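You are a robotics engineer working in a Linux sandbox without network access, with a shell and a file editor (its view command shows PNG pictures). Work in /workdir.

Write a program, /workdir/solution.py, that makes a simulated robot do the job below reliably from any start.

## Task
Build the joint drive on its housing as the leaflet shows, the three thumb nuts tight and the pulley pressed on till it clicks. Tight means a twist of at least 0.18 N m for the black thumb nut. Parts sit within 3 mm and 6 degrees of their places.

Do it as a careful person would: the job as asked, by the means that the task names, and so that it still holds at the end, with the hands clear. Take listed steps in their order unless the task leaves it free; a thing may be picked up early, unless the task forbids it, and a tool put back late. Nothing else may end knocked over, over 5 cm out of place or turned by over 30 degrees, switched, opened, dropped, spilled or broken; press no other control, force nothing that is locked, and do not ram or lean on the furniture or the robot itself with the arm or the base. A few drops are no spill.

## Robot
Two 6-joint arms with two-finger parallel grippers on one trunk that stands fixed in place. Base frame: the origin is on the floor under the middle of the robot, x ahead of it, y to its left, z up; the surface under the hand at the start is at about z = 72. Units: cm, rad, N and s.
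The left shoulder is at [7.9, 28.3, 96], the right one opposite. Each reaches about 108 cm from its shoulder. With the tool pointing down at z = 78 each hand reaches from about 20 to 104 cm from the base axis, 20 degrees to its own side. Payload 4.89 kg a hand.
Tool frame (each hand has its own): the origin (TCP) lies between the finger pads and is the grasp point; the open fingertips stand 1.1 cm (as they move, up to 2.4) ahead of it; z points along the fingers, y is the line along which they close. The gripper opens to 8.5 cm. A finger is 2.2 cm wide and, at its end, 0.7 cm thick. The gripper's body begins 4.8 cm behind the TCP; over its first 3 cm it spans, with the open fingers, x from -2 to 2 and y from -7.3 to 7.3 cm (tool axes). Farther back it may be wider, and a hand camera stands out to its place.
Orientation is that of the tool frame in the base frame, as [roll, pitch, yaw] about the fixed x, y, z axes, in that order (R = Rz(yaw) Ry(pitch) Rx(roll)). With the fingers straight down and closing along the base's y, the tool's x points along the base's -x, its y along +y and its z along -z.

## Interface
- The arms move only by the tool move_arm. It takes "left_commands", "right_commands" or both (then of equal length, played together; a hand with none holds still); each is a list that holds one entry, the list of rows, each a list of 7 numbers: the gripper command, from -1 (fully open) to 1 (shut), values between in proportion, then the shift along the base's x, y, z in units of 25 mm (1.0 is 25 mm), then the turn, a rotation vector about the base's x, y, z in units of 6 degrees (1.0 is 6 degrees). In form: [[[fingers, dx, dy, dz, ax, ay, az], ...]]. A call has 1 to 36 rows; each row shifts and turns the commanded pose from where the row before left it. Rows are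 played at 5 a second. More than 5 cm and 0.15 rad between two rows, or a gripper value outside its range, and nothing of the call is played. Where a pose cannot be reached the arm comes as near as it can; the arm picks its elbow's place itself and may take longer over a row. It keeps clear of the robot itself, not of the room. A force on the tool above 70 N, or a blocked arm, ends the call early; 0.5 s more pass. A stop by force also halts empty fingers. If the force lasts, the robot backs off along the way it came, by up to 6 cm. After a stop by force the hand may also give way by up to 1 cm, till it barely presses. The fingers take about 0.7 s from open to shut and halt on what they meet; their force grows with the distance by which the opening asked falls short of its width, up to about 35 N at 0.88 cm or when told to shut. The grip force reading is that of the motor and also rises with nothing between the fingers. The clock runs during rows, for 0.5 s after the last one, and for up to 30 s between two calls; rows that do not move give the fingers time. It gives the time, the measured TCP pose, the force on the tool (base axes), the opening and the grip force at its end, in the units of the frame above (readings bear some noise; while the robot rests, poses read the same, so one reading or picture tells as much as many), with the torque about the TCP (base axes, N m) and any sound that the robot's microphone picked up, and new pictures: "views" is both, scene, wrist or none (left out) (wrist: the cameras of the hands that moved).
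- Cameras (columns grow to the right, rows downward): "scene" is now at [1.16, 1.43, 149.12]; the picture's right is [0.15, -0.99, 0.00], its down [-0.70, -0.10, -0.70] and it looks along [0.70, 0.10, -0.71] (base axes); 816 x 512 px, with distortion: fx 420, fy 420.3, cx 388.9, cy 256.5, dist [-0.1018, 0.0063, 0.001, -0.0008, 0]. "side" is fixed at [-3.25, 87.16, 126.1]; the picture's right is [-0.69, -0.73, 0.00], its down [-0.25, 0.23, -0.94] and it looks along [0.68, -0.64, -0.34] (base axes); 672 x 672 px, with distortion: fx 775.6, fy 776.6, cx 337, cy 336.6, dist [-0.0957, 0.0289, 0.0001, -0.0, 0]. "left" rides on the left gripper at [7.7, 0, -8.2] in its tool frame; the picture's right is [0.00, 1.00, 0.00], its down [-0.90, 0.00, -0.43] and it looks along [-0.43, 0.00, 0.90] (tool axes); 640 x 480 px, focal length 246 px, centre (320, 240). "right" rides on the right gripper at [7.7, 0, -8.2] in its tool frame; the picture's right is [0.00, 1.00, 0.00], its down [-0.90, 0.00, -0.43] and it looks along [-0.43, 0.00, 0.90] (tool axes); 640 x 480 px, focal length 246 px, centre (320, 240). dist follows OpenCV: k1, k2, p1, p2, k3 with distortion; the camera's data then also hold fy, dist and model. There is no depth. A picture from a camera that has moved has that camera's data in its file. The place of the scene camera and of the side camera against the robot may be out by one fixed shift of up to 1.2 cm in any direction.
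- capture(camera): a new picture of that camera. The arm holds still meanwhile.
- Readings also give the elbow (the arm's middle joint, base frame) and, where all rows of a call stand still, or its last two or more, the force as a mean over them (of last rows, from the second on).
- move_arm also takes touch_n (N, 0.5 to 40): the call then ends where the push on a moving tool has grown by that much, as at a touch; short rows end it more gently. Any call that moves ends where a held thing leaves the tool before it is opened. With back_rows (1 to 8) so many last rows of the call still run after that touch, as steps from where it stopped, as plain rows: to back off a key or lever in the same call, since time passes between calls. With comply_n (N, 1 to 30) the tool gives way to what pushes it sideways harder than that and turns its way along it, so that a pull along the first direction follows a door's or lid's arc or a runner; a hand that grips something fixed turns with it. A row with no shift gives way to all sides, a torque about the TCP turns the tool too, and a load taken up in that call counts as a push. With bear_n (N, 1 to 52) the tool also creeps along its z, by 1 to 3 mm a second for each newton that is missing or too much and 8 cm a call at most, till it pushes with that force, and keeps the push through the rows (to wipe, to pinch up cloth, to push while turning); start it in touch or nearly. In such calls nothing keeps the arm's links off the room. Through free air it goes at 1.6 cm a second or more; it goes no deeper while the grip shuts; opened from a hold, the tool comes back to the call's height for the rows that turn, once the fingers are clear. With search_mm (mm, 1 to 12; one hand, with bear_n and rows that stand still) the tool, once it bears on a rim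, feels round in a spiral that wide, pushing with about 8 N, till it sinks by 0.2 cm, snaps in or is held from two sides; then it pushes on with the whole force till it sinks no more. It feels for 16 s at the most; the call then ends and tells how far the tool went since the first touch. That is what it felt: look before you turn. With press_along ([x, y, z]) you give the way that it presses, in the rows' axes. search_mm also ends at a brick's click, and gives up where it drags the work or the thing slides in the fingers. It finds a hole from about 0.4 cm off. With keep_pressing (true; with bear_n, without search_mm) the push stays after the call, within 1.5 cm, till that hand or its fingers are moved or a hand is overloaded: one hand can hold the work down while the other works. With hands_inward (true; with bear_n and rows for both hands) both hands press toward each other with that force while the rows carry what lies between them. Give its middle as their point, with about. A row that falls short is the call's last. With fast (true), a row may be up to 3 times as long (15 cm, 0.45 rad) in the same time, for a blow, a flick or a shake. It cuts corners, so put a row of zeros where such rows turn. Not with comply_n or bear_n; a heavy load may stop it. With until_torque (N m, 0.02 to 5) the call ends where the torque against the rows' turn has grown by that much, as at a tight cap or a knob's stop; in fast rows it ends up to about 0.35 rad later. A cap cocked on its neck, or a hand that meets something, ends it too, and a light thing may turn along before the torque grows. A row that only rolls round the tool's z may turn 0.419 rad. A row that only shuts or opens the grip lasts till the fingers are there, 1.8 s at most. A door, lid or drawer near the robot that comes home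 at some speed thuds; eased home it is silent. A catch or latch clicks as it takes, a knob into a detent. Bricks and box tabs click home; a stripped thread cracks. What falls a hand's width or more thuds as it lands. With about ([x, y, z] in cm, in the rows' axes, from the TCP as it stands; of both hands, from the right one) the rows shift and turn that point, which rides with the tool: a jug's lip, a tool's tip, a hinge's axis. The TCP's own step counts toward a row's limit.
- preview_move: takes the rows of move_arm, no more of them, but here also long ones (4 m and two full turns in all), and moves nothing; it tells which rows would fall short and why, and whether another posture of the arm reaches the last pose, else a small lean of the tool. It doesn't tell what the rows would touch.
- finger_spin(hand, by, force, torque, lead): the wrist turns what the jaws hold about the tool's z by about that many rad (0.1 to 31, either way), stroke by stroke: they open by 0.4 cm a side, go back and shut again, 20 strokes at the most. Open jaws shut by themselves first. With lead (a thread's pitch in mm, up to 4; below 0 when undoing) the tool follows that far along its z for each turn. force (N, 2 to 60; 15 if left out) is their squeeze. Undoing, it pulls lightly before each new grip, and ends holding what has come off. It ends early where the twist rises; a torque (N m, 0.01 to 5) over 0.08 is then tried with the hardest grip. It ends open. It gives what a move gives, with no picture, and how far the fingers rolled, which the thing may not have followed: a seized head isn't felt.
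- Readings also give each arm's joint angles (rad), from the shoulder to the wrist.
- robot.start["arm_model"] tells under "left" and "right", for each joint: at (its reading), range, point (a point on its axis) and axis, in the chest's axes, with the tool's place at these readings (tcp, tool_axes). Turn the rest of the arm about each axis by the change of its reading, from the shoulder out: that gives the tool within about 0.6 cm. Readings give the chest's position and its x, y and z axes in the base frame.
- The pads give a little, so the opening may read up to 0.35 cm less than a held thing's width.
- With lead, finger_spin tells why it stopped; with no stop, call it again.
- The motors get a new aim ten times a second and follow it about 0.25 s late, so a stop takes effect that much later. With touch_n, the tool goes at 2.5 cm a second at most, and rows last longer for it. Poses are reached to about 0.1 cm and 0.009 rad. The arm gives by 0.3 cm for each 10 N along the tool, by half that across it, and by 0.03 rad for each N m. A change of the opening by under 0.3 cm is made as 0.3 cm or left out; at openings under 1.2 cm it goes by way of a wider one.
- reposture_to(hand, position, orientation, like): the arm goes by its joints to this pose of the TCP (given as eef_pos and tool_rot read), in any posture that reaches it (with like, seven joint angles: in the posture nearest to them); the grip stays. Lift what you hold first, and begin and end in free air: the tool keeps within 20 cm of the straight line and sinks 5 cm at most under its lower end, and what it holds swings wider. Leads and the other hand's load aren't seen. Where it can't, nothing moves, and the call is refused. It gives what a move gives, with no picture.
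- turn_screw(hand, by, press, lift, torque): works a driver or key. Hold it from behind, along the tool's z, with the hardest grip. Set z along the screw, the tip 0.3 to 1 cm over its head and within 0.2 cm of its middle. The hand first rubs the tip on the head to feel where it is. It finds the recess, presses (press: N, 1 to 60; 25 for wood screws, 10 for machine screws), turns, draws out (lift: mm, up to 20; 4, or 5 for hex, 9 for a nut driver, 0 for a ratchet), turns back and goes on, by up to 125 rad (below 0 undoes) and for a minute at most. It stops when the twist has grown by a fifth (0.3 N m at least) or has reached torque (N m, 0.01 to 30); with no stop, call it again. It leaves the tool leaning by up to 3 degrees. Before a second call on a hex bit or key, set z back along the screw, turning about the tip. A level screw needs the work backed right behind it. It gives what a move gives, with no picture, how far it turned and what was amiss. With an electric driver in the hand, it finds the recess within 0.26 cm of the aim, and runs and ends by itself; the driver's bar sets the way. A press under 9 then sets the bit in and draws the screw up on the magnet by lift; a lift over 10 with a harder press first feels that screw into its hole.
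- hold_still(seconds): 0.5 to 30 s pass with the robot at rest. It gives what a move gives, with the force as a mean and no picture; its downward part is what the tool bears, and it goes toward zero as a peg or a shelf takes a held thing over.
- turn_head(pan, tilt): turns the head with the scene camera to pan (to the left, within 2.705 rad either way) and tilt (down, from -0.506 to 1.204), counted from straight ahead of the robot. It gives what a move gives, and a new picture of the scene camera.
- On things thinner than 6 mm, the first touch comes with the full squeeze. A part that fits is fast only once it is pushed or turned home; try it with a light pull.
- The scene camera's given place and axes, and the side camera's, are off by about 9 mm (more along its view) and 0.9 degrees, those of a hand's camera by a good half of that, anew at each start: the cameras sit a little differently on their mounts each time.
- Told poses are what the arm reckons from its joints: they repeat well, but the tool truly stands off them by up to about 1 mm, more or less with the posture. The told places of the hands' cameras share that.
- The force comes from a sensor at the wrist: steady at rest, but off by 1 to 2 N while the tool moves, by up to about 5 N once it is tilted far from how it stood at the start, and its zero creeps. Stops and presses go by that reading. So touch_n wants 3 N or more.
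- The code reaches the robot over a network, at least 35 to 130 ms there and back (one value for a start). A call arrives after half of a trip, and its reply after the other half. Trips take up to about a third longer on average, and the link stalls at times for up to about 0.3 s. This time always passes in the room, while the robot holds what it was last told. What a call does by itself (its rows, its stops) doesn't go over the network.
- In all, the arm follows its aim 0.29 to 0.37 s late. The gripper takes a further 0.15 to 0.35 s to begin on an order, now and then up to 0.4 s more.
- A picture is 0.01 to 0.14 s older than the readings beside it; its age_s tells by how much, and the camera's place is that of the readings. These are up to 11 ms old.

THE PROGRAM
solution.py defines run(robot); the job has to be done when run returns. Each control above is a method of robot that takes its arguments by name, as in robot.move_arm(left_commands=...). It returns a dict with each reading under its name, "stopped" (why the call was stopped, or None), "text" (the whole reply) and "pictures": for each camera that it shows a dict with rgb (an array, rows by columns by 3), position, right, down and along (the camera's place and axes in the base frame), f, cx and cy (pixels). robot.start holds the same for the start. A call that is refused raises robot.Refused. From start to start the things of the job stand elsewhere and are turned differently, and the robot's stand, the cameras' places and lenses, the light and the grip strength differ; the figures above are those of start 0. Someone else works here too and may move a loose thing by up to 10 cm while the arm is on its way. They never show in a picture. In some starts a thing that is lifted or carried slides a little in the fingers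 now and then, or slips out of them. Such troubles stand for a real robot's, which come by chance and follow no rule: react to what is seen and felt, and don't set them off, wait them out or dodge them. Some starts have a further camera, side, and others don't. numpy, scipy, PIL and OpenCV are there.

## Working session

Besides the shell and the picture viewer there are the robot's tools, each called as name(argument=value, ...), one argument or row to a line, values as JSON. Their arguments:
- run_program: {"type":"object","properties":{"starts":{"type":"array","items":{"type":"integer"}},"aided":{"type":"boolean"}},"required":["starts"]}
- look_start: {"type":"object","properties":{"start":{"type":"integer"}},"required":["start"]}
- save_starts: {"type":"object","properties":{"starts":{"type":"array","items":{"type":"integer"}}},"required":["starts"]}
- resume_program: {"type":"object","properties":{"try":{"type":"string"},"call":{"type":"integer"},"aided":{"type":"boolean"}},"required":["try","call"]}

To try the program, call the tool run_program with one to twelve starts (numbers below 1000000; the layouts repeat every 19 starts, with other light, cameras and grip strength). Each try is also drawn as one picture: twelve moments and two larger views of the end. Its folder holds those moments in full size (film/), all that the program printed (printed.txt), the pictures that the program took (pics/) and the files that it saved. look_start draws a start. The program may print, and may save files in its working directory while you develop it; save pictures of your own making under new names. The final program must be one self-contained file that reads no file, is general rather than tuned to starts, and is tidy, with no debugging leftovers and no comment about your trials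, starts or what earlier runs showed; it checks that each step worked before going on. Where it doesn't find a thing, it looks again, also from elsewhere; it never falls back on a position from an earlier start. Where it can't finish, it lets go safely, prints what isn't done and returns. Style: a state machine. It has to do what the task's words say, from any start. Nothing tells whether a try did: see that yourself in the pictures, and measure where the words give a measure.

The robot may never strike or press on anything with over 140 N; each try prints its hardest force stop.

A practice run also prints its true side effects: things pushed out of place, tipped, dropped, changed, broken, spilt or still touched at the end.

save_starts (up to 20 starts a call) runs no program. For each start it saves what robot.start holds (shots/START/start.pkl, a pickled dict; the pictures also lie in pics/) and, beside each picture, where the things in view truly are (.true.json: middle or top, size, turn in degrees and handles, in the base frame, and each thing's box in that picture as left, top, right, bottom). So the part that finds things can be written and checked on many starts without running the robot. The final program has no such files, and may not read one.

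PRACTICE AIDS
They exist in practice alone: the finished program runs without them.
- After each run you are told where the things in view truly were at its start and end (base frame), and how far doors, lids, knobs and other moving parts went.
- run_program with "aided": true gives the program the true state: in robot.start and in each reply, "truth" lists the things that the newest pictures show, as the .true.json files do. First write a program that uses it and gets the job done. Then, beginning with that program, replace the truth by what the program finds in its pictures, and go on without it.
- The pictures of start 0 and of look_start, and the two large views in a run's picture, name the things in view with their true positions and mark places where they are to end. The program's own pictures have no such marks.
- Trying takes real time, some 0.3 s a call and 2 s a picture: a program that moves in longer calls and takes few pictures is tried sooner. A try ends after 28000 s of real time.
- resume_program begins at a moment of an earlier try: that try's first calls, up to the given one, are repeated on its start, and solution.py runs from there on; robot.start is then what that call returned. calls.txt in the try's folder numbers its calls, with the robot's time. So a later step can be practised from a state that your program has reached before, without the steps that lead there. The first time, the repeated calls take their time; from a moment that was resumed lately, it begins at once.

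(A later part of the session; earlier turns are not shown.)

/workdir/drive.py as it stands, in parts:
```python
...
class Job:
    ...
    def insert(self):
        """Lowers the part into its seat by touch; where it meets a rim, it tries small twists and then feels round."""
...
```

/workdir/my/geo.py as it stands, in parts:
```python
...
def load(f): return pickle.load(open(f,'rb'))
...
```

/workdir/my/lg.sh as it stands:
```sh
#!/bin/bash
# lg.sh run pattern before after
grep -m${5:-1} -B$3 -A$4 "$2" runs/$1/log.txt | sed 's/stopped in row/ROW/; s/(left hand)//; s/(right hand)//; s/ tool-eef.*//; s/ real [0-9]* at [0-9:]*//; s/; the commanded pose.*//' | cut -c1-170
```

run_program(
  starts=[68,86,88,89,90,91,92,93,94,82,84,76],
  aided=true,
)

```text
start 68: the program ran to its end; ended at 797 s after 404 calls; force stops 0; side effects: none; picture: runs/026_start68/film.png
truly, at the start (base frame, cm): drive housing middle [71.5, 16.8, 76.6], turned 0.0 degrees; brass cam middle [85.8, 20.8, 72.5], turned -74.0 degrees; ball bearing middle [83.6, 0.9, 72.5], turned -115.0 degrees; orange lobed disc middle [62.4, 1.0, 73.1], turned 38.0 degrees; steel pin middle [70.3, 29.7, 73.2], turned 136.0 degrees; steel pin middle [58.6, 24.7, 73.2], turned 20.0 degrees; steel pin middle [68.7, 43.2, 73.2], turned 1.0 degrees; steel pin middle [82.6, 42.0, 73.2], turned 97.0 degrees; steel pin middle [53.5, 28.7, 73.2], turned -118.0 degrees; steel pin middle [60.3, 12.6, 73.2], turned -86.0 degrees; steel pin middle [80.7, 8.0, 73.2], turned 96.0 degrees; blue output flange middle [60.4, -27.8, 74.1], turned 169.0 degrees; white cover middle [80.0, 31.6, 72.9], turned -65.0 degrees; black thumb nut middle [82.0, 12.6, 73.0], turned -120.0 degrees;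 black thumb nut middle [83.0, -5.3, 73.0], turned -171.0 degrees; black thumb nut middle [76.4, -4.5, 73.0], turned -16.0 degrees
truly, at the end (base frame, cm): drive housing middle [71.4, 16.9, 76.6], turned -2.0 degrees; brass cam middle [71.7, 16.1, 78.0], turned 2.0 degrees; ball bearing middle [71.8, 16.1, 78.0], turned -115.0 degrees; orange lobed disc middle [71.7, 16.1, 78.6], turned 58.0 degrees; steel pin middle [70.4, 12.3, 77.9], turned 122.0 degrees; steel pin middle [73.8, 12.9, 77.9], turned 5.0 degrees; steel pin middle [67.9, 18.0, 77.9], turned -16.0 degrees; steel pin middle [74.0, 19.2, 77.9], turned 105.0 degrees; steel pin middle [75.4, 16.0, 77.9], turned -172.0 degrees; steel pin middle [70.7, 20.0, 77.9], turned 4.0 degrees; steel pin middle [67.8, 14.5, 77.9], turned 147.0 degrees; blue output flange middle [71.4, 16.1, 80.6], turned 178.0 degrees; white cover middle [72.6, 15.4, 80.6], turned -122.0 degrees; black thumb nut middle [71.6, 21.8, 81.4], turned 163.0 degrees; black thumb nut middle [76.2, 13.1, 81.4], turned 155.0 degrees; black thumb nut middle [66.4, 13.5, 81.4], turned -25.0 degrees
t 796.8 real 2610 calls 404 | nut tightened to 0.34 N m | nut tightened to 0.33 N m | nut tightened to 0.42 N m | the joint drive is built

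start 86: the program ran to its end; ended at 916 s after 452 calls; force stops 0; side effects: none; picture: runs/026_start86/film.png
truly, at the start (base frame, cm): drive housing middle [64.9, -6.1, 76.6], turned 31.0 degrees; brass cam middle [90.6, -22.2, 72.5], turned -102.0 degrees; ball bearing middle [97.1, -46.2, 72.5], turned -49.0 degrees; orange lobed disc middle [98.5, -31.7, 73.1], turned 170.0 degrees; steel pin middle [75.7, 1.0, 73.2], turned 110.0 degrees; steel pin middle [86.2, -5.8, 73.2], turned -63.0 degrees; steel pin middle [95.3, -7.1, 73.2], turned -75.0 degrees; steel pin middle [85.9, 4.4, 73.2], turned 58.0 degrees; steel pin middle [68.8, -16.8, 73.2], turned -27.0 degrees; steel pin middle [77.0, -7.8, 73.2], turned -160.0 degrees; steel pin middle [73.1, 22.5, 73.2], turned -133.0 degrees; blue output flange middle [68.7, -36.4, 74.1], turned -20.0 degrees; white cover middle [88.0, 19.6, 72.9], turned -163.0 degrees; black thumb nut middle [81.7, -23.3, 73.0], turned -112.0 degrees; black thumb nut middle [82.3, -18.4, 73.0], turned 164.0 degrees; black thumb nut middle [91.1, -15.1, 73.0], turned 125.0 degrees
truly, at the end (base frame, cm): drive housing middle [64.9, -6.1, 76.6], turned 28.0 degrees; brass cam middle [65.5, -6.6, 78.0], turned 29.0 degrees; ball bearing middle [65.6, -6.6, 78.0], turned -20.0 degrees; orange lobed disc middle [65.6, -6.6, 78.6], turned -152.0 degrees; steel pin middle [65.9, -2.8, 77.9], turned 85.0 degrees; steel pin middle [68.9, -8.3, 77.9], turned -64.0 degrees; steel pin middle [62.9, -10.0, 77.9], turned -24.0 degrees; steel pin middle [68.8, -4.9, 77.9], turned 16.0 degrees; steel pin middle [66.3, -10.6, 77.9], turned 4.0 degrees; steel pin middle [61.3, -7.0, 77.9], turned -163.0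 degrees; steel pin middle [62.6, -3.8, 77.9], turned 152.0 degrees; blue output flange middle [65.3, -6.8, 80.6], turned 28.0 degrees; white cover middle [64.6, -8.0, 80.6], turned 148.0 degrees; black thumb nut middle [62.3, -11.6, 81.4], turned -138.0 degrees; black thumb nut middle [62.5, -1.8, 81.4], turned 106.0 degrees; black thumb nut middle [70.9, -6.9, 81.4], turned 96.0 degrees
t 915.5 real 2915 calls 452 | setback: the flange isn't where it was | nut tightened to 0.34 N m | nut tightened to 0.32 N m | nut tightened to 0.40 N m | the joint drive is built

start 88: the program ran to its end; ended at 887 s after 444 calls; force stops 0; side effects: none; picture: runs/026_start88/film.png
truly, at the start (base frame, cm): drive housing middle [82.3, 5.3, 76.6], turned -167.0 degrees; brass cam middle [66.6, 4.1, 72.5], turned 13.0 degrees; ball bearing middle [67.1, -14.3, 72.5], turned 24.0 degrees; orange lobed disc middle [91.9, -19.0, 73.1], turned -159.0 degrees; steel pin middle [70.7, 36.4, 73.2], turned 49.0 degrees; steel pin middle [61.3, 18.4, 73.2], turned -93.0 degrees; steel pin middle [80.6, 16.0, 73.2], turned -23.0 degrees; steel pin middle [81.7, -9.5, 73.2], turned -4.0 degrees; steel pin middle [64.0, 21.9, 73.2], turned -128.0 degrees; steel pin middle [72.7, 15.1, 73.2], turned -76.0 degrees; steel pin middle [71.0, 5.0, 73.2], turned -170.0 degrees; blue output flange middle [81.8, -18.7, 74.1], turned -169.0 degrees; white cover middle [85.7, 31.4, 72.9], turned -109.0 degrees; black thumb nut middle [64.6, -6.0, 73.0], turned -17.0 degrees; black thumb nut middle [90.2, -10.8, 73.0], turned 124.0 degrees; black thumb nut middle [59.4, -11.5, 73.0], turned -110.0 degrees
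truly, at the end (base frame, cm): drive housing middle [82.5, 5.3, 76.6], turned -169.0 degrees; brass cam middle [82.1, 6.0, 78.0], turned -171.0 degrees; ball bearing middle [82.1, 6.0, 78.0], turned 39.0 degrees; orange lobed disc middle [82.1, 6.0, 78.6], turned -169.0 degrees; steel pin middle [86.3, 5.0, 77.9], turned 34.0 degrees; steel pin middle [78.5, 5.3, 77.9], turned -119.0 degrees; steel pin middle [82.5, 10.0, 77.9], turned 7.0 degrees; steel pin middle [84.0, 2.4, 77.9], turned -65.0 degrees; steel pin middle [79.3, 8.6, 77.9], turned -92.0 degrees; steel pin middle [80.5, 2.5, 77.9], turned -75.0 degrees; steel pin middle [85.6, 8.4, 77.9], turned -104.0 degrees; blue output flange middle [82.4, 6.0, 80.6], turned -169.0 degrees; white cover middle [82.6, 4.6, 80.6], turned -169.0 degrees; black thumb nut middle [77.0, 7.9, 81.4], turned -41.0 degrees; black thumb nut middle [83.5, 0.4, 81.4], turned 47.0 degrees; black thumb nut middle [86.7, 9.8, 81.4], turned -114.0 degrees
t 886.8 real 3032 calls 444 | setback: the nut isn't where it was | nut tightened to 0.43 N m | nut tightened to 0.37 N m | nut tightened to 0.33 N m | the joint drive is built

start 89: the program ran to its end; ended at 820 s after 407 calls; force stops 0; side effects: none; picture: runs/026_start89/film.png
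truly, at the start (base frame, cm): drive housing middle [77.9, 7.6, 76.6], turned -96.0 degrees; brass cam middle [66.6, 23.5, 72.5], turned 148.0 degrees; ball bearing middle [87.4, -5.1, 72.5], turned -83.0 degrees; orange lobed disc middle [77.6, -5.3, 73.1], turned 31.0 degrees; steel pin middle [87.0, 9.1, 73.2], turned 59.0 degrees; steel pin middle [68.4, 18.8, 73.2], turned 9.0 degrees; steel pin middle [62.6, 20.0, 73.2], turned -58.0 degrees; steel pin middle [65.7, 38.8, 73.2], turned -29.0 degrees; steel pin middle [60.5, 8.5, 73.2], turned -19.0 degrees; steel pin middle [64.8, 12.3, 73.2], turned -89.0 degrees; steel pin middle [91.0, 37.9, 73.2], turned 25.0 degrees; blue output flange middle [88.2, -21.2, 74.1], turned -22.0 degrees; white cover middle [87.4, 25.4, 72.9], turned 117.0 degrees; black thumb nut middle [75.8, 18.0, 73.0], turned -72.0 degrees; black thumb nut middle [71.9, -27.9, 73.0], turned 75.0 degrees; black thumb nut middle [65.5, -27.3, 73.0], turned -120.0 degrees
truly, at the end (base frame, cm): drive housing middle [77.8, 7.6, 76.6], turned -97.0 degrees; brass cam middle [77.0, 7.4, 78.0], turned -97.0 degrees; ball bearing middle [77.0, 7.4, 78.0], turned -79.0 degrees; orange lobed disc middle [77.1, 7.4, 78.6], turned 23.0 degrees; steel pin middle [79.2, 11.0, 77.9], turned 47.0 degrees; steel pin middle [76.5, 3.7, 77.9], turned 17.0 degrees; steel pin middle [73.6, 5.6, 77.9], turned 68.0 degrees; steel pin middle [73.3, 9.1, 77.9], turned -62.0 degrees; steel pin middle [81.0, 8.1, 77.9], turned -26.0 degrees; steel pin middle [75.8, 11.5, 77.9], turned -131.0 degrees; steel pin middle [79.8, 4.8, 77.9], turned 5.0 degrees; blue output flange middle [77.1, 7.7, 80.6], turned 23.0 degrees; white cover middle [76.3, 6.6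, 80.6], turned 143.0 degrees; black thumb nut middle [82.7, 6.9, 81.4], turned -37.0 degrees; black thumb nut middle [73.6, 3.1, 81.4], turned 58.0 degrees; black thumb nut middle [74.8, 12.9, 81.4], turned -126.0 degrees
t 819.7 real 2136 calls 407 | nut tightened to 0.37 N m | nut tightened to 0.35 N m | nut tightened to 0.35 N m | the joint drive is built

start 90: the program ran to its end; ended at 845 s after 431 calls; force stops 0; side effects: none; picture: runs/026_start90/film.png
truly, at the start (base frame, cm): drive housing middle [82.4, -1.2, 76.6], turned 90.0 degrees; brass cam middle [92.8, -24.7, 72.5], turned 169.0 degrees; ball bearing middle [71.8, -24.6, 72.5], turned 110.0 degrees; orange lobed disc middle [97.8, -15.5, 73.1], turned 84.0 degrees; steel pin middle [74.2, -8.7, 73.2], turned 82.0 degrees; steel pin middle [86.8, -14.7, 73.2], turned 90.0 degrees; steel pin middle [70.5, 8.8, 73.2], turned 63.0 degrees; steel pin middle [82.6, 36.2, 73.2], turned -91.0 degrees; steel pin middle [72.0, 0.1, 73.2], turned -152.0 degrees; steel pin middle [63.9, 12.7, 73.2], turned 6.0 degrees; steel pin middle [66.1, 8.7, 73.2], turned -63.0 degrees; blue output flange middle [87.3, -33.5, 74.1], turned 157.0 degrees; white cover middle [90.7, 15.2, 72.9], turned -167.0 degrees; black thumb nut middle [79.1, -13.0, 73.0], turned -39.0 degrees; black thumb nut middle [66.4, -24.7, 73.0], turned -139.0 degrees; black thumb nut middle [68.1, -5.6, 73.0], turned -36.0 degrees
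truly, at the end (base frame, cm): drive housing middle [77.6, 5.7, 76.6], turned 60.0 degrees; brass cam middle [78.4, 5.6, 78.0], turned 60.0 degrees; ball bearing middle [78.4, 5.6, 78.0], turned 118.0 degrees; orange lobed disc middle [78.4, 5.6, 78.6], turned 60.0 degrees; steel pin middle [81.2, 2.7, 77.9], turned 76.0 degrees; steel pin middle [75.0, 3.1, 77.9], turned 85.0 degrees; steel pin middle [78.0, 1.4, 77.9], turned -3.0 degrees; steel pin middle [82.2, 6.0, 77.9], turned -5.0 degrees; steel pin middle [76.8, 9.1, 77.9], turned -159.0 degrees; steel pin middle [74.4, 6.5, 77.9], turned -71.0 degrees; steel pin middle [80.2, 8.8, 77.9], turned -97.0 degrees; blue output flange middle [78.3, 5.3, 80.6], turned -179.0 degrees; white cover middle [78.3, 3.9, 80.6], turned -180.0 degrees; black thumb nut middle [73.3, 8.2, 81.4], turned -80.0 degrees; black thumb nut middle [83.2, 8.2, 81.4], turned -163.0 degrees; black thumb nut middle [78.3, -0.3, 81.4], turned -79.0 degrees
t 845.1 real 2261 calls 431 | nut tightened to 0.32 N m | nut tightened to 0.34 N m | nut tightened to 0.30 N m | the joint drive is built

start 91: the program ran to its end; ended at 844 s after 415 calls; force stops 0; side effects: none; picture: runs/026_start91/film.png
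truly, at the start (base frame, cm): drive housing middle [73.6, -4.7, 76.6], turned -65.0 degrees; brass cam middle [58.9, 7.5, 72.5], turned -49.0 degrees; ball bearing middle [86.8, -22.8, 72.5], turned -177.0 degrees; orange lobed disc middle [55.8, -31.5, 73.1], turned -178.0 degrees; steel pin middle [84.7, -1.5, 73.2], turned -172.0 degrees; steel pin middle [84.5, 3.0, 73.2], turned 60.0 degrees; steel pin middle [64.4, 10.0, 73.2], turned -3.0 degrees; steel pin middle [70.0, 6.8, 73.2], turned -177.0 degrees; steel pin middle [59.4, 12.7, 73.2], turned 174.0 degrees; steel pin middle [88.3, -6.2, 73.2], turned 25.0 degrees; steel pin middle [59.8, -1.0, 73.2], turned -78.0 degrees; blue output flange middle [75.2, -35.6, 74.1], turned -25.0 degrees; white cover middle [79.7, 19.0, 72.9], turned -110.0 degrees; black thumb nut middle [88.8, -0.5, 73.0], turned 165.0 degrees; black thumb nut middle [70.1, -17.1, 73.0], turned -125.0 degrees; black thumb nut middle [85.9, -17.4, 73.0], turned 73.0 degrees
truly, at the end (base frame, cm): drive housing middle [73.6, -4.8, 76.6], turned -67.0 degrees; brass cam middle [73.0, -5.4, 78.0], turned -67.0 degrees; ball bearing middle [73.0, -5.4, 78.0], turned -138.0 degrees; orange lobed disc middle [73.0, -5.4, 78.6], turned 172.0 degrees; steel pin middle [68.9, -5.8, 77.9], turned -177.0 degrees; steel pin middle [74.4, -8.8, 77.9], turned 67.0 degrees; steel pin middle [69.9, -2.5, 77.9], turned -61.0 degrees; steel pin middle [71.0, -8.6, 77.9], turned 112.0 degrees; steel pin middle [76.1, -2.8, 77.9], turned 155.0 degrees; steel pin middle [76.7, -6.2, 77.9], turned 19.0 degrees; steel pin middle [73.1, -1.1, 77.9], turned -84.0 degrees; blue output flange middle [72.9, -5.1, 80.6], turned -7.0 degrees; white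 cover middle [72.7, -6.5, 80.6], turned 173.0 degrees; black thumb nut middle [72.2, -10.8, 81.4], turned 140.0 degrees; black thumb nut middle [78.1, -2.9, 81.4], turned 153.0 degrees; black thumb nut middle [68.3, -1.7, 81.4], turned 42.0 degrees
t 843.9 real 2815 calls 415 | nut tightened to 0.38 N m | nut tightened to 0.31 N m | nut tightened to 0.27 N m | the joint drive is built

start 92: the program ran to its end; ended at 853 s after 425 calls; force stops 0; side effects: none; picture: runs/026_start92/film.png
truly, at the start (base frame, cm): drive housing middle [80.8, -1.4, 76.6], turned 63.0 degrees; brass cam middle [72.1, -16.9, 72.5], turned -180.0 degrees; ball bearing middle [67.2, 3.2, 72.5], turned 162.0 degrees; orange lobed disc middle [81.5, -25.8, 73.1], turned -157.0 degrees; steel pin middle [94.4, 8.2, 73.2], turned 86.0 degrees; steel pin middle [79.3, -15.2, 73.2], turned -152.0 degrees; steel pin middle [66.0, -1.6, 73.2], turned 59.0 degrees; steel pin middle [70.7, -4.9, 73.2], turned 77.0 degrees; steel pin middle [72.5, 9.7, 73.2], turned -135.0 degrees; steel pin middle [59.8, 6.7, 73.2], turned 52.0 degrees; steel pin middle [78.4, 18.5, 73.2], turned 4.0 degrees; blue output flange middle [74.1, -38.2, 74.1], turned -59.0 degrees; white cover middle [91.1, 23.2, 72.9], turned -94.0 degrees; black thumb nut middle [84.4, -34.7, 73.0], turned -169.0 degrees; black thumb nut middle [84.4, -14.6, 73.0], turned -19.0 degrees; black thumb nut middle [62.0, -13.3, 73.0], turned -42.0 degrees
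truly, at the end (base frame, cm): drive housing middle [76.3, 1.8, 76.6], turned 65.0 degrees; brass cam middle [77.2, 1.7, 78.0], turned 65.0 degrees; ball bearing middle [77.1, 1.7, 78.0], turned 122.0 degrees; orange lobed disc middle [77.1, 1.7, 78.6], turned -175.0 degrees; steel pin middle [75.2, 5.0, 77.9], turned 92.0 degrees; steel pin middle [73.1, 2.3, 77.9], turned 156.0 degrees; steel pin middle [80.9, 2.4, 77.9], turned 1.0 degrees; steel pin middle [77.1, -2.6, 77.9], turned -14.0 degrees; steel pin middle [80.2, -1.0, 77.9], turned -114.0 degrees; steel pin middle [78.7, 5.1, 77.9], turned 42.0 degrees; steel pin middle [73.9, -1.1, 77.9], turned -5.0 degrees; blue output flange middle [77.1, 1.5, 80.6], turned -54.0 degrees; white cover middle [78.2, 2.3, 80.6], turned -54.0 degrees; black thumb nut middle [71.8, 3.8, 81.4], turned -179.0 degrees; black thumb nut middle [77.6, -4.2, 81.4], turned -34.0 degrees; black thumb nut middle [81.7, 4.7, 81.4], turned -77.0 degrees
t 853.2 real 2281 calls 425 | nut tightened to 0.31 N m | nut tightened to 0.41 N m | nut tightened to 0.35 N m | the joint drive is built

start 93: the program ran to its end; ended at 808 s after 418 calls; force stops 0; side effects: none; picture: runs/026_start93/film.png
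truly, at the start (base frame, cm): drive housing middle [77.1, 5.8, 76.6], turned -15.0 degrees; brass cam middle [89.5, -13.9, 72.5], turned 92.0 degrees; ball bearing middle [91.7, -5.5, 72.5], turned 179.0 degrees; orange lobed disc middle [89.2, -29.0, 73.1], turned 178.0 degrees; steel pin middle [62.8, 26.9, 73.2], turned 3.0 degrees; steel pin middle [66.6, 19.0, 73.2], turned 12.0 degrees; steel pin middle [62.4, 16.9, 73.2], turned -37.0 degrees; steel pin middle [79.7, 25.2, 73.2], turned 117.0 degrees; steel pin middle [78.5, 16.4, 73.2], turned -86.0 degrees; steel pin middle [63.9, 31.2, 73.2], turned -131.0 degrees; steel pin middle [59.9, 11.6, 73.2], turned -107.0 degrees; blue output flange middle [82.2, -6.7, 74.1], turned 4.0 degrees; white cover middle [88.2, 31.9, 72.9], turned 94.0 degrees; black thumb nut middle [84.5, 18.8, 73.0], turned -55.0 degrees; black thumb nut middle [91.4, 14.6, 73.0], turned 166.0 degrees; black thumb nut middle [66.7, -5.9, 73.0], turned 79.0 degrees
truly, at the end (base frame, cm): drive housing middle [77.1, 5.9, 76.6], turned -16.0 degrees; brass cam middle [77.2, 5.1, 78.0], turned -13.0 degrees; ball bearing middle [77.2, 5.1, 78.0], turned -159.0 degrees; orange lobed disc middle [77.2, 5.0, 78.6], turned -136.0 degrees; steel pin middle [73.0, 4.5, 77.9], turned 26.0 degrees; steel pin middle [78.4, 1.4, 77.9], turned -2.0 degrees; steel pin middle [80.7, 4.0, 77.9], turned -90.0 degrees; steel pin middle [73.9, 7.8, 77.9], turned 102.0 degrees; steel pin middle [75.0, 1.7, 77.9], turned -70.0 degrees; steel pin middle [80.1, 7.5, 77.9], turned -120.0 degrees; steel pin middle [77.1, 9.2, 77.9], turned -44.0 degrees; blue output flange middle [76.9, 5.2, 80.6], turned -17.0 degrees; white cover middle [75.6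, 4.9, 80.6], turned 104.0 degrees; black thumb nut middle [78.5, 10.6, 81.4], turned -119.0 degrees; black thumb nut middle [80.9, 1.0, 81.4], turned 112.0 degrees; black thumb nut middle [71.4, 3.8, 81.4], turned 59.0 degrees
t 807.8 real 2642 calls 418 | nut tightened to 0.32 N m | nut tightened to 0.34 N m | nut tightened to 0.33 N m | the joint drive is built

start 94: the program ran to its end; ended at 939 s after 465 calls; force stops 0; side effects: none; picture: runs/026_start94/film.png
truly, at the start (base frame, cm): drive housing middle [79.9, 5.0, 76.6], turned -90.0 degrees; brass cam middle [63.5, 8.8, 72.5], turned 162.0 degrees; ball bearing middle [95.7, -9.3, 72.5], turned 53.0 degrees; orange lobed disc middle [81.3, -9.4, 73.1], turned 40.0 degrees; steel pin middle [77.7, 21.5, 73.2], turned -61.0 degrees; steel pin middle [63.2, 17.1, 73.2], turned -34.0 degrees; steel pin middle [79.7, 13.6, 73.2], turned -104.0 degrees; steel pin middle [70.7, 35.4, 73.2], turned -164.0 degrees; steel pin middle [69.3, 10.9, 73.2], turned -156.0 degrees; steel pin middle [90.2, 2.0, 73.2], turned 87.0 degrees; steel pin middle [62.5, 2.4, 73.2], turned -17.0 degrees; blue output flange middle [85.8, -21.3, 74.1], turned -74.0 degrees; white cover middle [87.8, 27.6, 72.9], turned 44.0 degrees; black thumb nut middle [76.3, -25.5, 73.0], turned -123.0 degrees; black thumb nut middle [60.1, -11.6, 73.0], turned 73.0 degrees; black thumb nut middle [94.8, -25.3, 73.0], turned -96.0 degrees
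truly, at the end (base frame, cm): drive housing middle [79.6, 5.1, 76.6], turned -94.0 degrees; brass cam middle [78.9, 4.9, 78.0], turned -91.0 degrees; ball bearing middle [78.9, 4.9, 78.0], turned 52.0 degrees; orange lobed disc middle [78.9, 4.9, 78.6], turned 27.0 degrees; steel pin middle [75.1, 6.4, 77.9], turned -83.0 degrees; steel pin middle [78.6, 1.2, 77.9], turned -21.0 degrees; steel pin middle [80.9, 8.6, 77.9], turned 165.0 degrees; steel pin middle [81.8, 2.5, 77.9], turned 178.0 degrees; steel pin middle [75.6, 2.9, 77.9], turned 148.0 degrees; steel pin middle [77.4, 8.9, 77.9], turned 58.0 degrees; steel pin middle [82.8, 5.8, 77.9], turned -16.0 degrees; blue output flange middle [78.9, 5.2, 80.6], turned -33.0 degrees; white cover middle [78.3, 6.5, 80.6], turned 26.0 degrees; black thumb nut middle [75.7, 0.5, 81.4], turned -136.0 degrees; black thumb nut middle [84.6, 4.7, 81.4], turned 62.0 degrees; black thumb nut middle [76.4, 10.3, 81.4], turned -127.0 degrees
t 939.1 real 2576 calls 465 | setback: not found: pin | setback: the bearing isn't between the fingers | nut tightened to 0.35 N m | nut tightened to 0.44 N m | nut tightened to 0.33 N m | the joint drive is built

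start 82: the program ran to its end; ended at 866 s after 425 calls; force stops 0; side effects: none; picture: runs/026_start82/film.png
truly, at the start (base frame, cm): drive housing middle [82.6, -15.3, 76.6], turned -45.0 degrees; brass cam middle [80.9, 10.8, 72.5], turned -95.0 degrees; ball bearing middle [65.5, 4.8, 72.5], turned 22.0 degrees; orange lobed disc middle [94.0, -34.1, 73.1], turned -117.0 degrees; steel pin middle [87.3, 11.2, 73.2], turned 61.0 degrees; steel pin middle [76.8, 5.0, 73.2], turned -121.0 degrees; steel pin middle [74.2, 33.9, 73.2], turned 138.0 degrees; steel pin middle [82.7, 5.2, 73.2], turned 147.0 degrees; steel pin middle [61.9, 21.4, 73.2], turned -146.0 degrees; steel pin middle [61.0, -4.2, 73.2], turned -16.0 degrees; steel pin middle [74.3, 8.1, 73.2], turned 72.0 degrees; blue output flange middle [67.2, -36.2, 74.1], turned 174.0 degrees; white cover middle [84.3, 26.7, 72.9], turned 127.0 degrees; black thumb nut middle [70.9, -27.0, 73.0], turned 92.0 degrees; black thumb nut middle [68.2, -18.5, 73.0], turned -4.0 degrees; black thumb nut middle [77.6, -40.9, 73.0], turned -114.0 degrees
truly, at the end (base frame, cm): drive housing middle [77.3, -10.0, 76.6], turned -25.0 degrees; brass cam middle [77.3, -10.8, 78.0], turned -26.0 degrees; ball bearing middle [77.3, -10.8, 78.0], turned 12.0 degrees; orange lobed disc middle [77.3, -10.8, 78.6], turned -85.0 degrees; steel pin middle [77.9, -14.5, 77.9], turned 76.0 degrees; steel pin middle [74.5, -7.5, 77.9], turned -132.0 degrees; steel pin middle [74.6, -13.8, 77.9], turned 119.0 degrees; steel pin middle [73.0, -10.7, 77.9], turned -110.0 degrees; steel pin middle [77.9, -6.7, 77.9], turned -108.0 degrees; steel pin middle [80.6, -12.4, 77.9], turned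 -97.0 degrees; steel pin middle [80.6, -8.9, 77.9], turned 86.0 degrees; blue output flange middle [77.0, -10.6, 80.6], turned -145.0 degrees; white cover middle [75.6, -10.8, 80.6], turned 95.0 degrees; black thumb nut middle [80.3, -15.3, 81.4], turned 79.0 degrees; black thumb nut middle [71.3, -11.1, 81.4], turned -11.0 degrees; black thumb nut middle [79.4, -5.5, 81.4], turned -127.0 degrees
t 865.5 real 2575 calls 425 | setback: this hand can't seat the pin | nut tightened to 0.28 N m | nut tightened to 0.35 N m | nut tightened to 0.31 N m | the joint drive is built

start 84: the program ran to its end; ended at 608 s after 328 calls; force stops 0; side effects: none; picture: runs/026_start84/film.png
truly, at the start (base frame, cm): drive housing middle [94.1, 7.2, 76.6], turned -94.0 degrees; brass cam middle [76.4, -37.1, 72.5], turned 65.0 degrees; ball bearing middle [80.8, 7.2, 72.5], turned 51.0 degrees; orange lobed disc middle [89.6, -12.5, 73.1], turned -88.0 degrees; steel pin middle [81.8, 30.4, 73.2], turned -76.0 degrees; steel pin middle [94.0, 31.7, 73.2], turned 46.0 degrees; steel pin middle [78.3, 14.0, 73.2], turned 42.0 degrees; steel pin middle [84.8, 19.0, 73.2], turned -19.0 degrees; steel pin middle [94.9, 21.0, 73.2], turned -78.0 degrees; steel pin middle [74.5, 17.5, 73.2], turned 149.0 degrees; steel pin middle [89.7, 17.4, 73.2], turned 37.0 degrees; blue output flange middle [96.2, -24.0, 74.1], turned -42.0 degrees; white cover middle [69.1, 8.0, 72.9], turned 111.0 degrees; black thumb nut middle [75.2, -2.5, 73.0], turned 80.0 degrees; black thumb nut middle [84.3, 14.1, 73.0], turned 148.0 degrees; black thumb nut middle [88.1, -3.5, 73.0], turned 96.0 degrees
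truly, at the end (base frame, cm): drive housing middle [71.7, -15.3, 76.6], turned -113.0 degrees; brass cam middle [70.9, -15.3, 78.0], turned -113.0 degrees; ball bearing middle [70.9, -15.3, 78.0], turned 30.0 degrees; orange lobed disc middle [70.9, -15.3, 78.6], turned -113.0 degrees; steel pin middle [72.9, -18.6, 77.9], turned -112.0 degrees; steel pin middle [70.8, -11.1, 77.9], turned -28.0 degrees; steel pin middle [67.7, -12.7, 77.9], turned 27.0 degrees; steel pin middle [67.1, -16.1, 77.9], turned -105.0 degrees; steel pin middle [74.9, -15.7, 77.9], turned -113.0 degrees; steel pin middle [74.0, -12.4, 77.9], turned 134.0 degrees; steel pin middle [69.4, -18.7, 77.9], turned 32.0 degrees; blue output flange middle [68.0, 0.2, 74.4], turned -16.0 degrees; white cover middle [75.7, 1.9, 72.9], turned 109.0 degrees; black thumb nut middle [75.2, -2.5, 73.0], turned 80.0 degrees; black thumb nut middle [84.3, 14.1, 73.0], turned 148.0 degrees; black thumb nut middle [88.1, -3.5, 73.0], turned 96.0 degrees
t 608.0 real 775 calls 328 | setback: the flange isn't where it was | setback: not found: flange | setback: no flange was found that can be taken | setback: no flange was found that can be taken | setback: no flange was found that can be taken | setback: no flange was found that can be taken | setback: no flange was found that can be taken | setback: no flange was found that can be taken | setback: no flange was found that can be taken | not done: mounting flange, cover, nut, nut, nut, pulley; tightening 3 nuts

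start 76: the program ran to its end; ended at 850 s after 433 calls; force stops 0; side effects: none; picture: runs/026_start76/film.png
truly, at the start (base frame, cm): drive housing middle [80.3, 8.4, 76.6], turned 123.0 degrees; brass cam middle [93.2, 16.6, 72.5], turned 74.0 degrees; ball bearing middle [70.6, -30.3, 72.5], turned -66.0 degrees; orange lobed disc middle [80.4, -9.9, 73.1], turned 87.0 degrees; steel pin middle [97.7, 10.6, 73.2], turned 93.0 degrees; steel pin middle [68.6, 18.7, 73.2], turned 86.0 degrees; steel pin middle [63.3, 7.7, 73.2], turned -54.0 degrees; steel pin middle [69.6, 36.2, 73.2], turned 62.0 degrees; steel pin middle [67.8, 40.1, 73.2], turned -109.0 degrees; steel pin middle [89.6, 20.0, 73.2], turned 152.0 degrees; steel pin middle [93.5, 13.3, 73.2], turned 73.0 degrees; blue output flange middle [94.7, -20.3, 74.1], turned 49.0 degrees; white cover middle [92.3, 33.0, 72.9], turned -118.0 degrees; black thumb nut middle [92.0, 6.8, 73.0], turned -7.0 degrees; black thumb nut middle [76.6, -17.1, 73.0], turned 0.0 degrees; black thumb nut middle [71.8, -4.7, 73.0], turned -33.0 degrees
truly, at the end (base frame, cm): drive housing middle [80.2, 8.2, 76.6], turned 121.0 degrees; brass cam middle [80.7, 8.9, 78.0], turned 120.0 degrees; ball bearing middle [80.7, 8.9, 78.0], turned -49.0 degrees; orange lobed disc middle [80.7, 8.9, 78.6], turned 121.0 degrees; steel pin middle [78.0, 5.9, 77.9], turned 100.0 degrees; steel pin middle [84.2, 6.4, 77.9], turned 80.0 degrees; steel pin middle [81.2, 4.7, 77.9], turned -66.0 degrees; steel pin middle [82.2, 12.4, 77.9], turned 28.0 degrees; steel pin middle [84.6, 9.9, 77.9], turned -116.0 degrees; steel pin middle [76.9, 9.2, 77.9], turned 144.0 degrees; steel pin middle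 [78.8, 12.1, 77.9], turned 81.0 degrees; blue output flange middle [80.9, 8.6, 80.6], turned 61.0 degrees; white cover middle [82.2, 8.0, 80.6], turned -119.0 degrees; black thumb nut middle [85.8, 5.9, 81.4], turned -71.0 degrees; black thumb nut middle [80.7, 14.3, 81.4], turned -22.0 degrees; black thumb nut middle [76.0, 5.7, 81.4], turned -70.0 degrees
t 849.5 real 2786 calls 433 | nut tightened to 0.34 N m | nut tightened to 0.33 N m | nut tightened to 0.30 N m | the joint drive is built
```

```bash
cd /workdir; my/lg.sh 026_start84 "flange isn't where" 42 3 | cut -c1-140; python3 - <<'EOF'
import sys; sys.path.insert(0,'my')
from dv import *
last=None
for f in sorted(glob.glob('runs/026_start84/0*.vw')):
    d=load(f); x=[(t['name'][-6:],t['centre'],t['tilt']) for t in d['truth'] if t['name'][-4:] in ('ange','over')]
    if x!=last and len(x)==2: print(os.path.basename(f),x); last=x
EOF
```

```text
  #168 t334.5 r n4 {'touch_n': 6} [89.7, -12.44, 75.58] yaw 31.7 F [-0.4, -0.1, 0.0] T 0.01 w 7.23 
  #169 t336.7 r n1  [89.7, -12.44, 75.59] yaw 31.5 F [-0.3, 0.0, 0.1] T 0.01 w 5.41 
    0170_pick_disc.vw
    > held disc [ 0.1  -0.    3.61] 0.15 0.05 3.62 y-179.9 0.97
== carry (after call 170) disc
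  #171 t339.3 r n9  [71.05, -15.25, 85.71] yaw 7.5 F [0.1, 0.0, -0.2] T -0.02 w 5.41 
== align (after call 171) disc
    0172_align_disc.vw
    > held disc [0.15 0.05 3.62] 0.17 0.04 3.62 y-179.7 0.88
    > housing 0 70.89 -15.06 72.00 y-112.9 0.87
== insert (after call 172) disc
  #173 t340.8 r n3  [71.0, -15.32, 83.13] yaw 7.5 F [-0.4, 0.4, -0.1] T 0.01 w 5.41 
  #174 t344.2 r n13 {'touch_n': 7} [71.01, -15.3, 81.13] yaw 7.4 F [-0.3, 0.2, 0.7] T 0.0 w 5.41 ROW 13 : TOUCH
    > insert disc [0.] 0.30 0.00 5.50 y120.0 0.01
== release (after call 174) disc
  #175 t345.5 r n1  [71.01, -15.3, 81.13] yaw 7.4 F [-0.1, 0.0, 0.1] T -0.01 w 6.27 
  #176 t347.2 r n5  [70.93, -15.32, 85.62] yaw 7.4 F [-0.3, -0.3, -0.3] T -0.02 w 6.27 
    0177_release_disc.vw
    > housing 0 70.92 -15.04 72.01 y-112.9 0.89
    > sits disc [0] 0.10 0.02 0.00 y-0.4 0.82
PRINT disc mounted
== choose (after call 177) disc
== look (after call 177) flange
  #178 t351.1 r n12  [100.08, -23.82, 80.02] yaw 2.6 F [-0.1, 0.3, 0.0] T -0.02 w 8.51 
    0179_look_flange.vw
    > top flange [ 96.14 -23.98] 96.14 -23.99 72.00 y18.1 0.91
== pick (after call 179) flange
  #180 t353.8 r n5  [96.06, -24.0, 79.84] yaw 3.1 F [0.2, -0.1, -0.3] T -0.01 w 4.19 
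  #181 t356.1 r n8 {'touch_n': 6} [96.07, -24.02, 75.86] yaw 3.1 F [0.1, 0.0, 0.5] T 0.0 w 4.19 
  #182 t357.7 r n1  [96.07, -24.01, 75.86] yaw 3.1 F [-0.3, 0.1, -0.1] T 0.0 w 2.4 
    0183_pick_flange.vw
    > held flange [0.4  0.   3.82] 0.40 0.04 3.81 y164.9 0.88
== set_down (after call 183) flange
  #184 t361.3 r n14  [67.89, 0.04, 77.02] yaw 29.8 F [-0.2, -0.3, 0.2] T 0.0 w 2.4 
  #185 t363.1 r n9 {'touch_n': 5} [67.9, 0.02, 76.41] yaw 29.8 F [-0.3, 0.0, 0.0] T 0.0 w 2.4 ROW 6 : TOUCH
  #186 t364.4 r n1  [67.9, 0.02, 76.42] yaw 29.8 F [-0.3, 0.1, 0.2] T 0.0 w 3.23 
  #187 t366.2 r n5  [67.91, 0.02, 80.62] yaw 29.8 F [-0.1, 0.0, -0.3] T -0.02 w 3.23 
== choose (after call 187) flange
== look (after call 187) flange
  #188 t369.1 r n6  [74.95, 3.12, 80.13] yaw 23.7 F [-0.1, 0.1, 0.2] T -0.01 w 8.48 
    0189_look_flange.vw
    > top flange [68.  0.] 68.14 0.16 72.00 y44.4 0.42
PRINT setback: the flange isn't where it was
== survey (after call 189) flange
  #190 t373.5 r n17  [60.98, -37.94, 95.07] yaw 0.1 F [-0.3, 0.5, 0.0] T 0.0 w 8.48 
    0191_survey_flange.vw
0002_survey_none.vw [('flange', [96.2, -24.0, 74.1], 0), (' cover', [69.1, 8.0, 72.9], 0)]
0073_look_pin.vw [('flange', [96.2, -24.0, 74.1], 0), (' cover', [75.7, 1.9, 72.9], 0)]
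0189_look_flange.vw [('flange', [68.0, 0.2, 74.4], 6), (' cover', [75.7, 1.9, 72.9], 0)]
```

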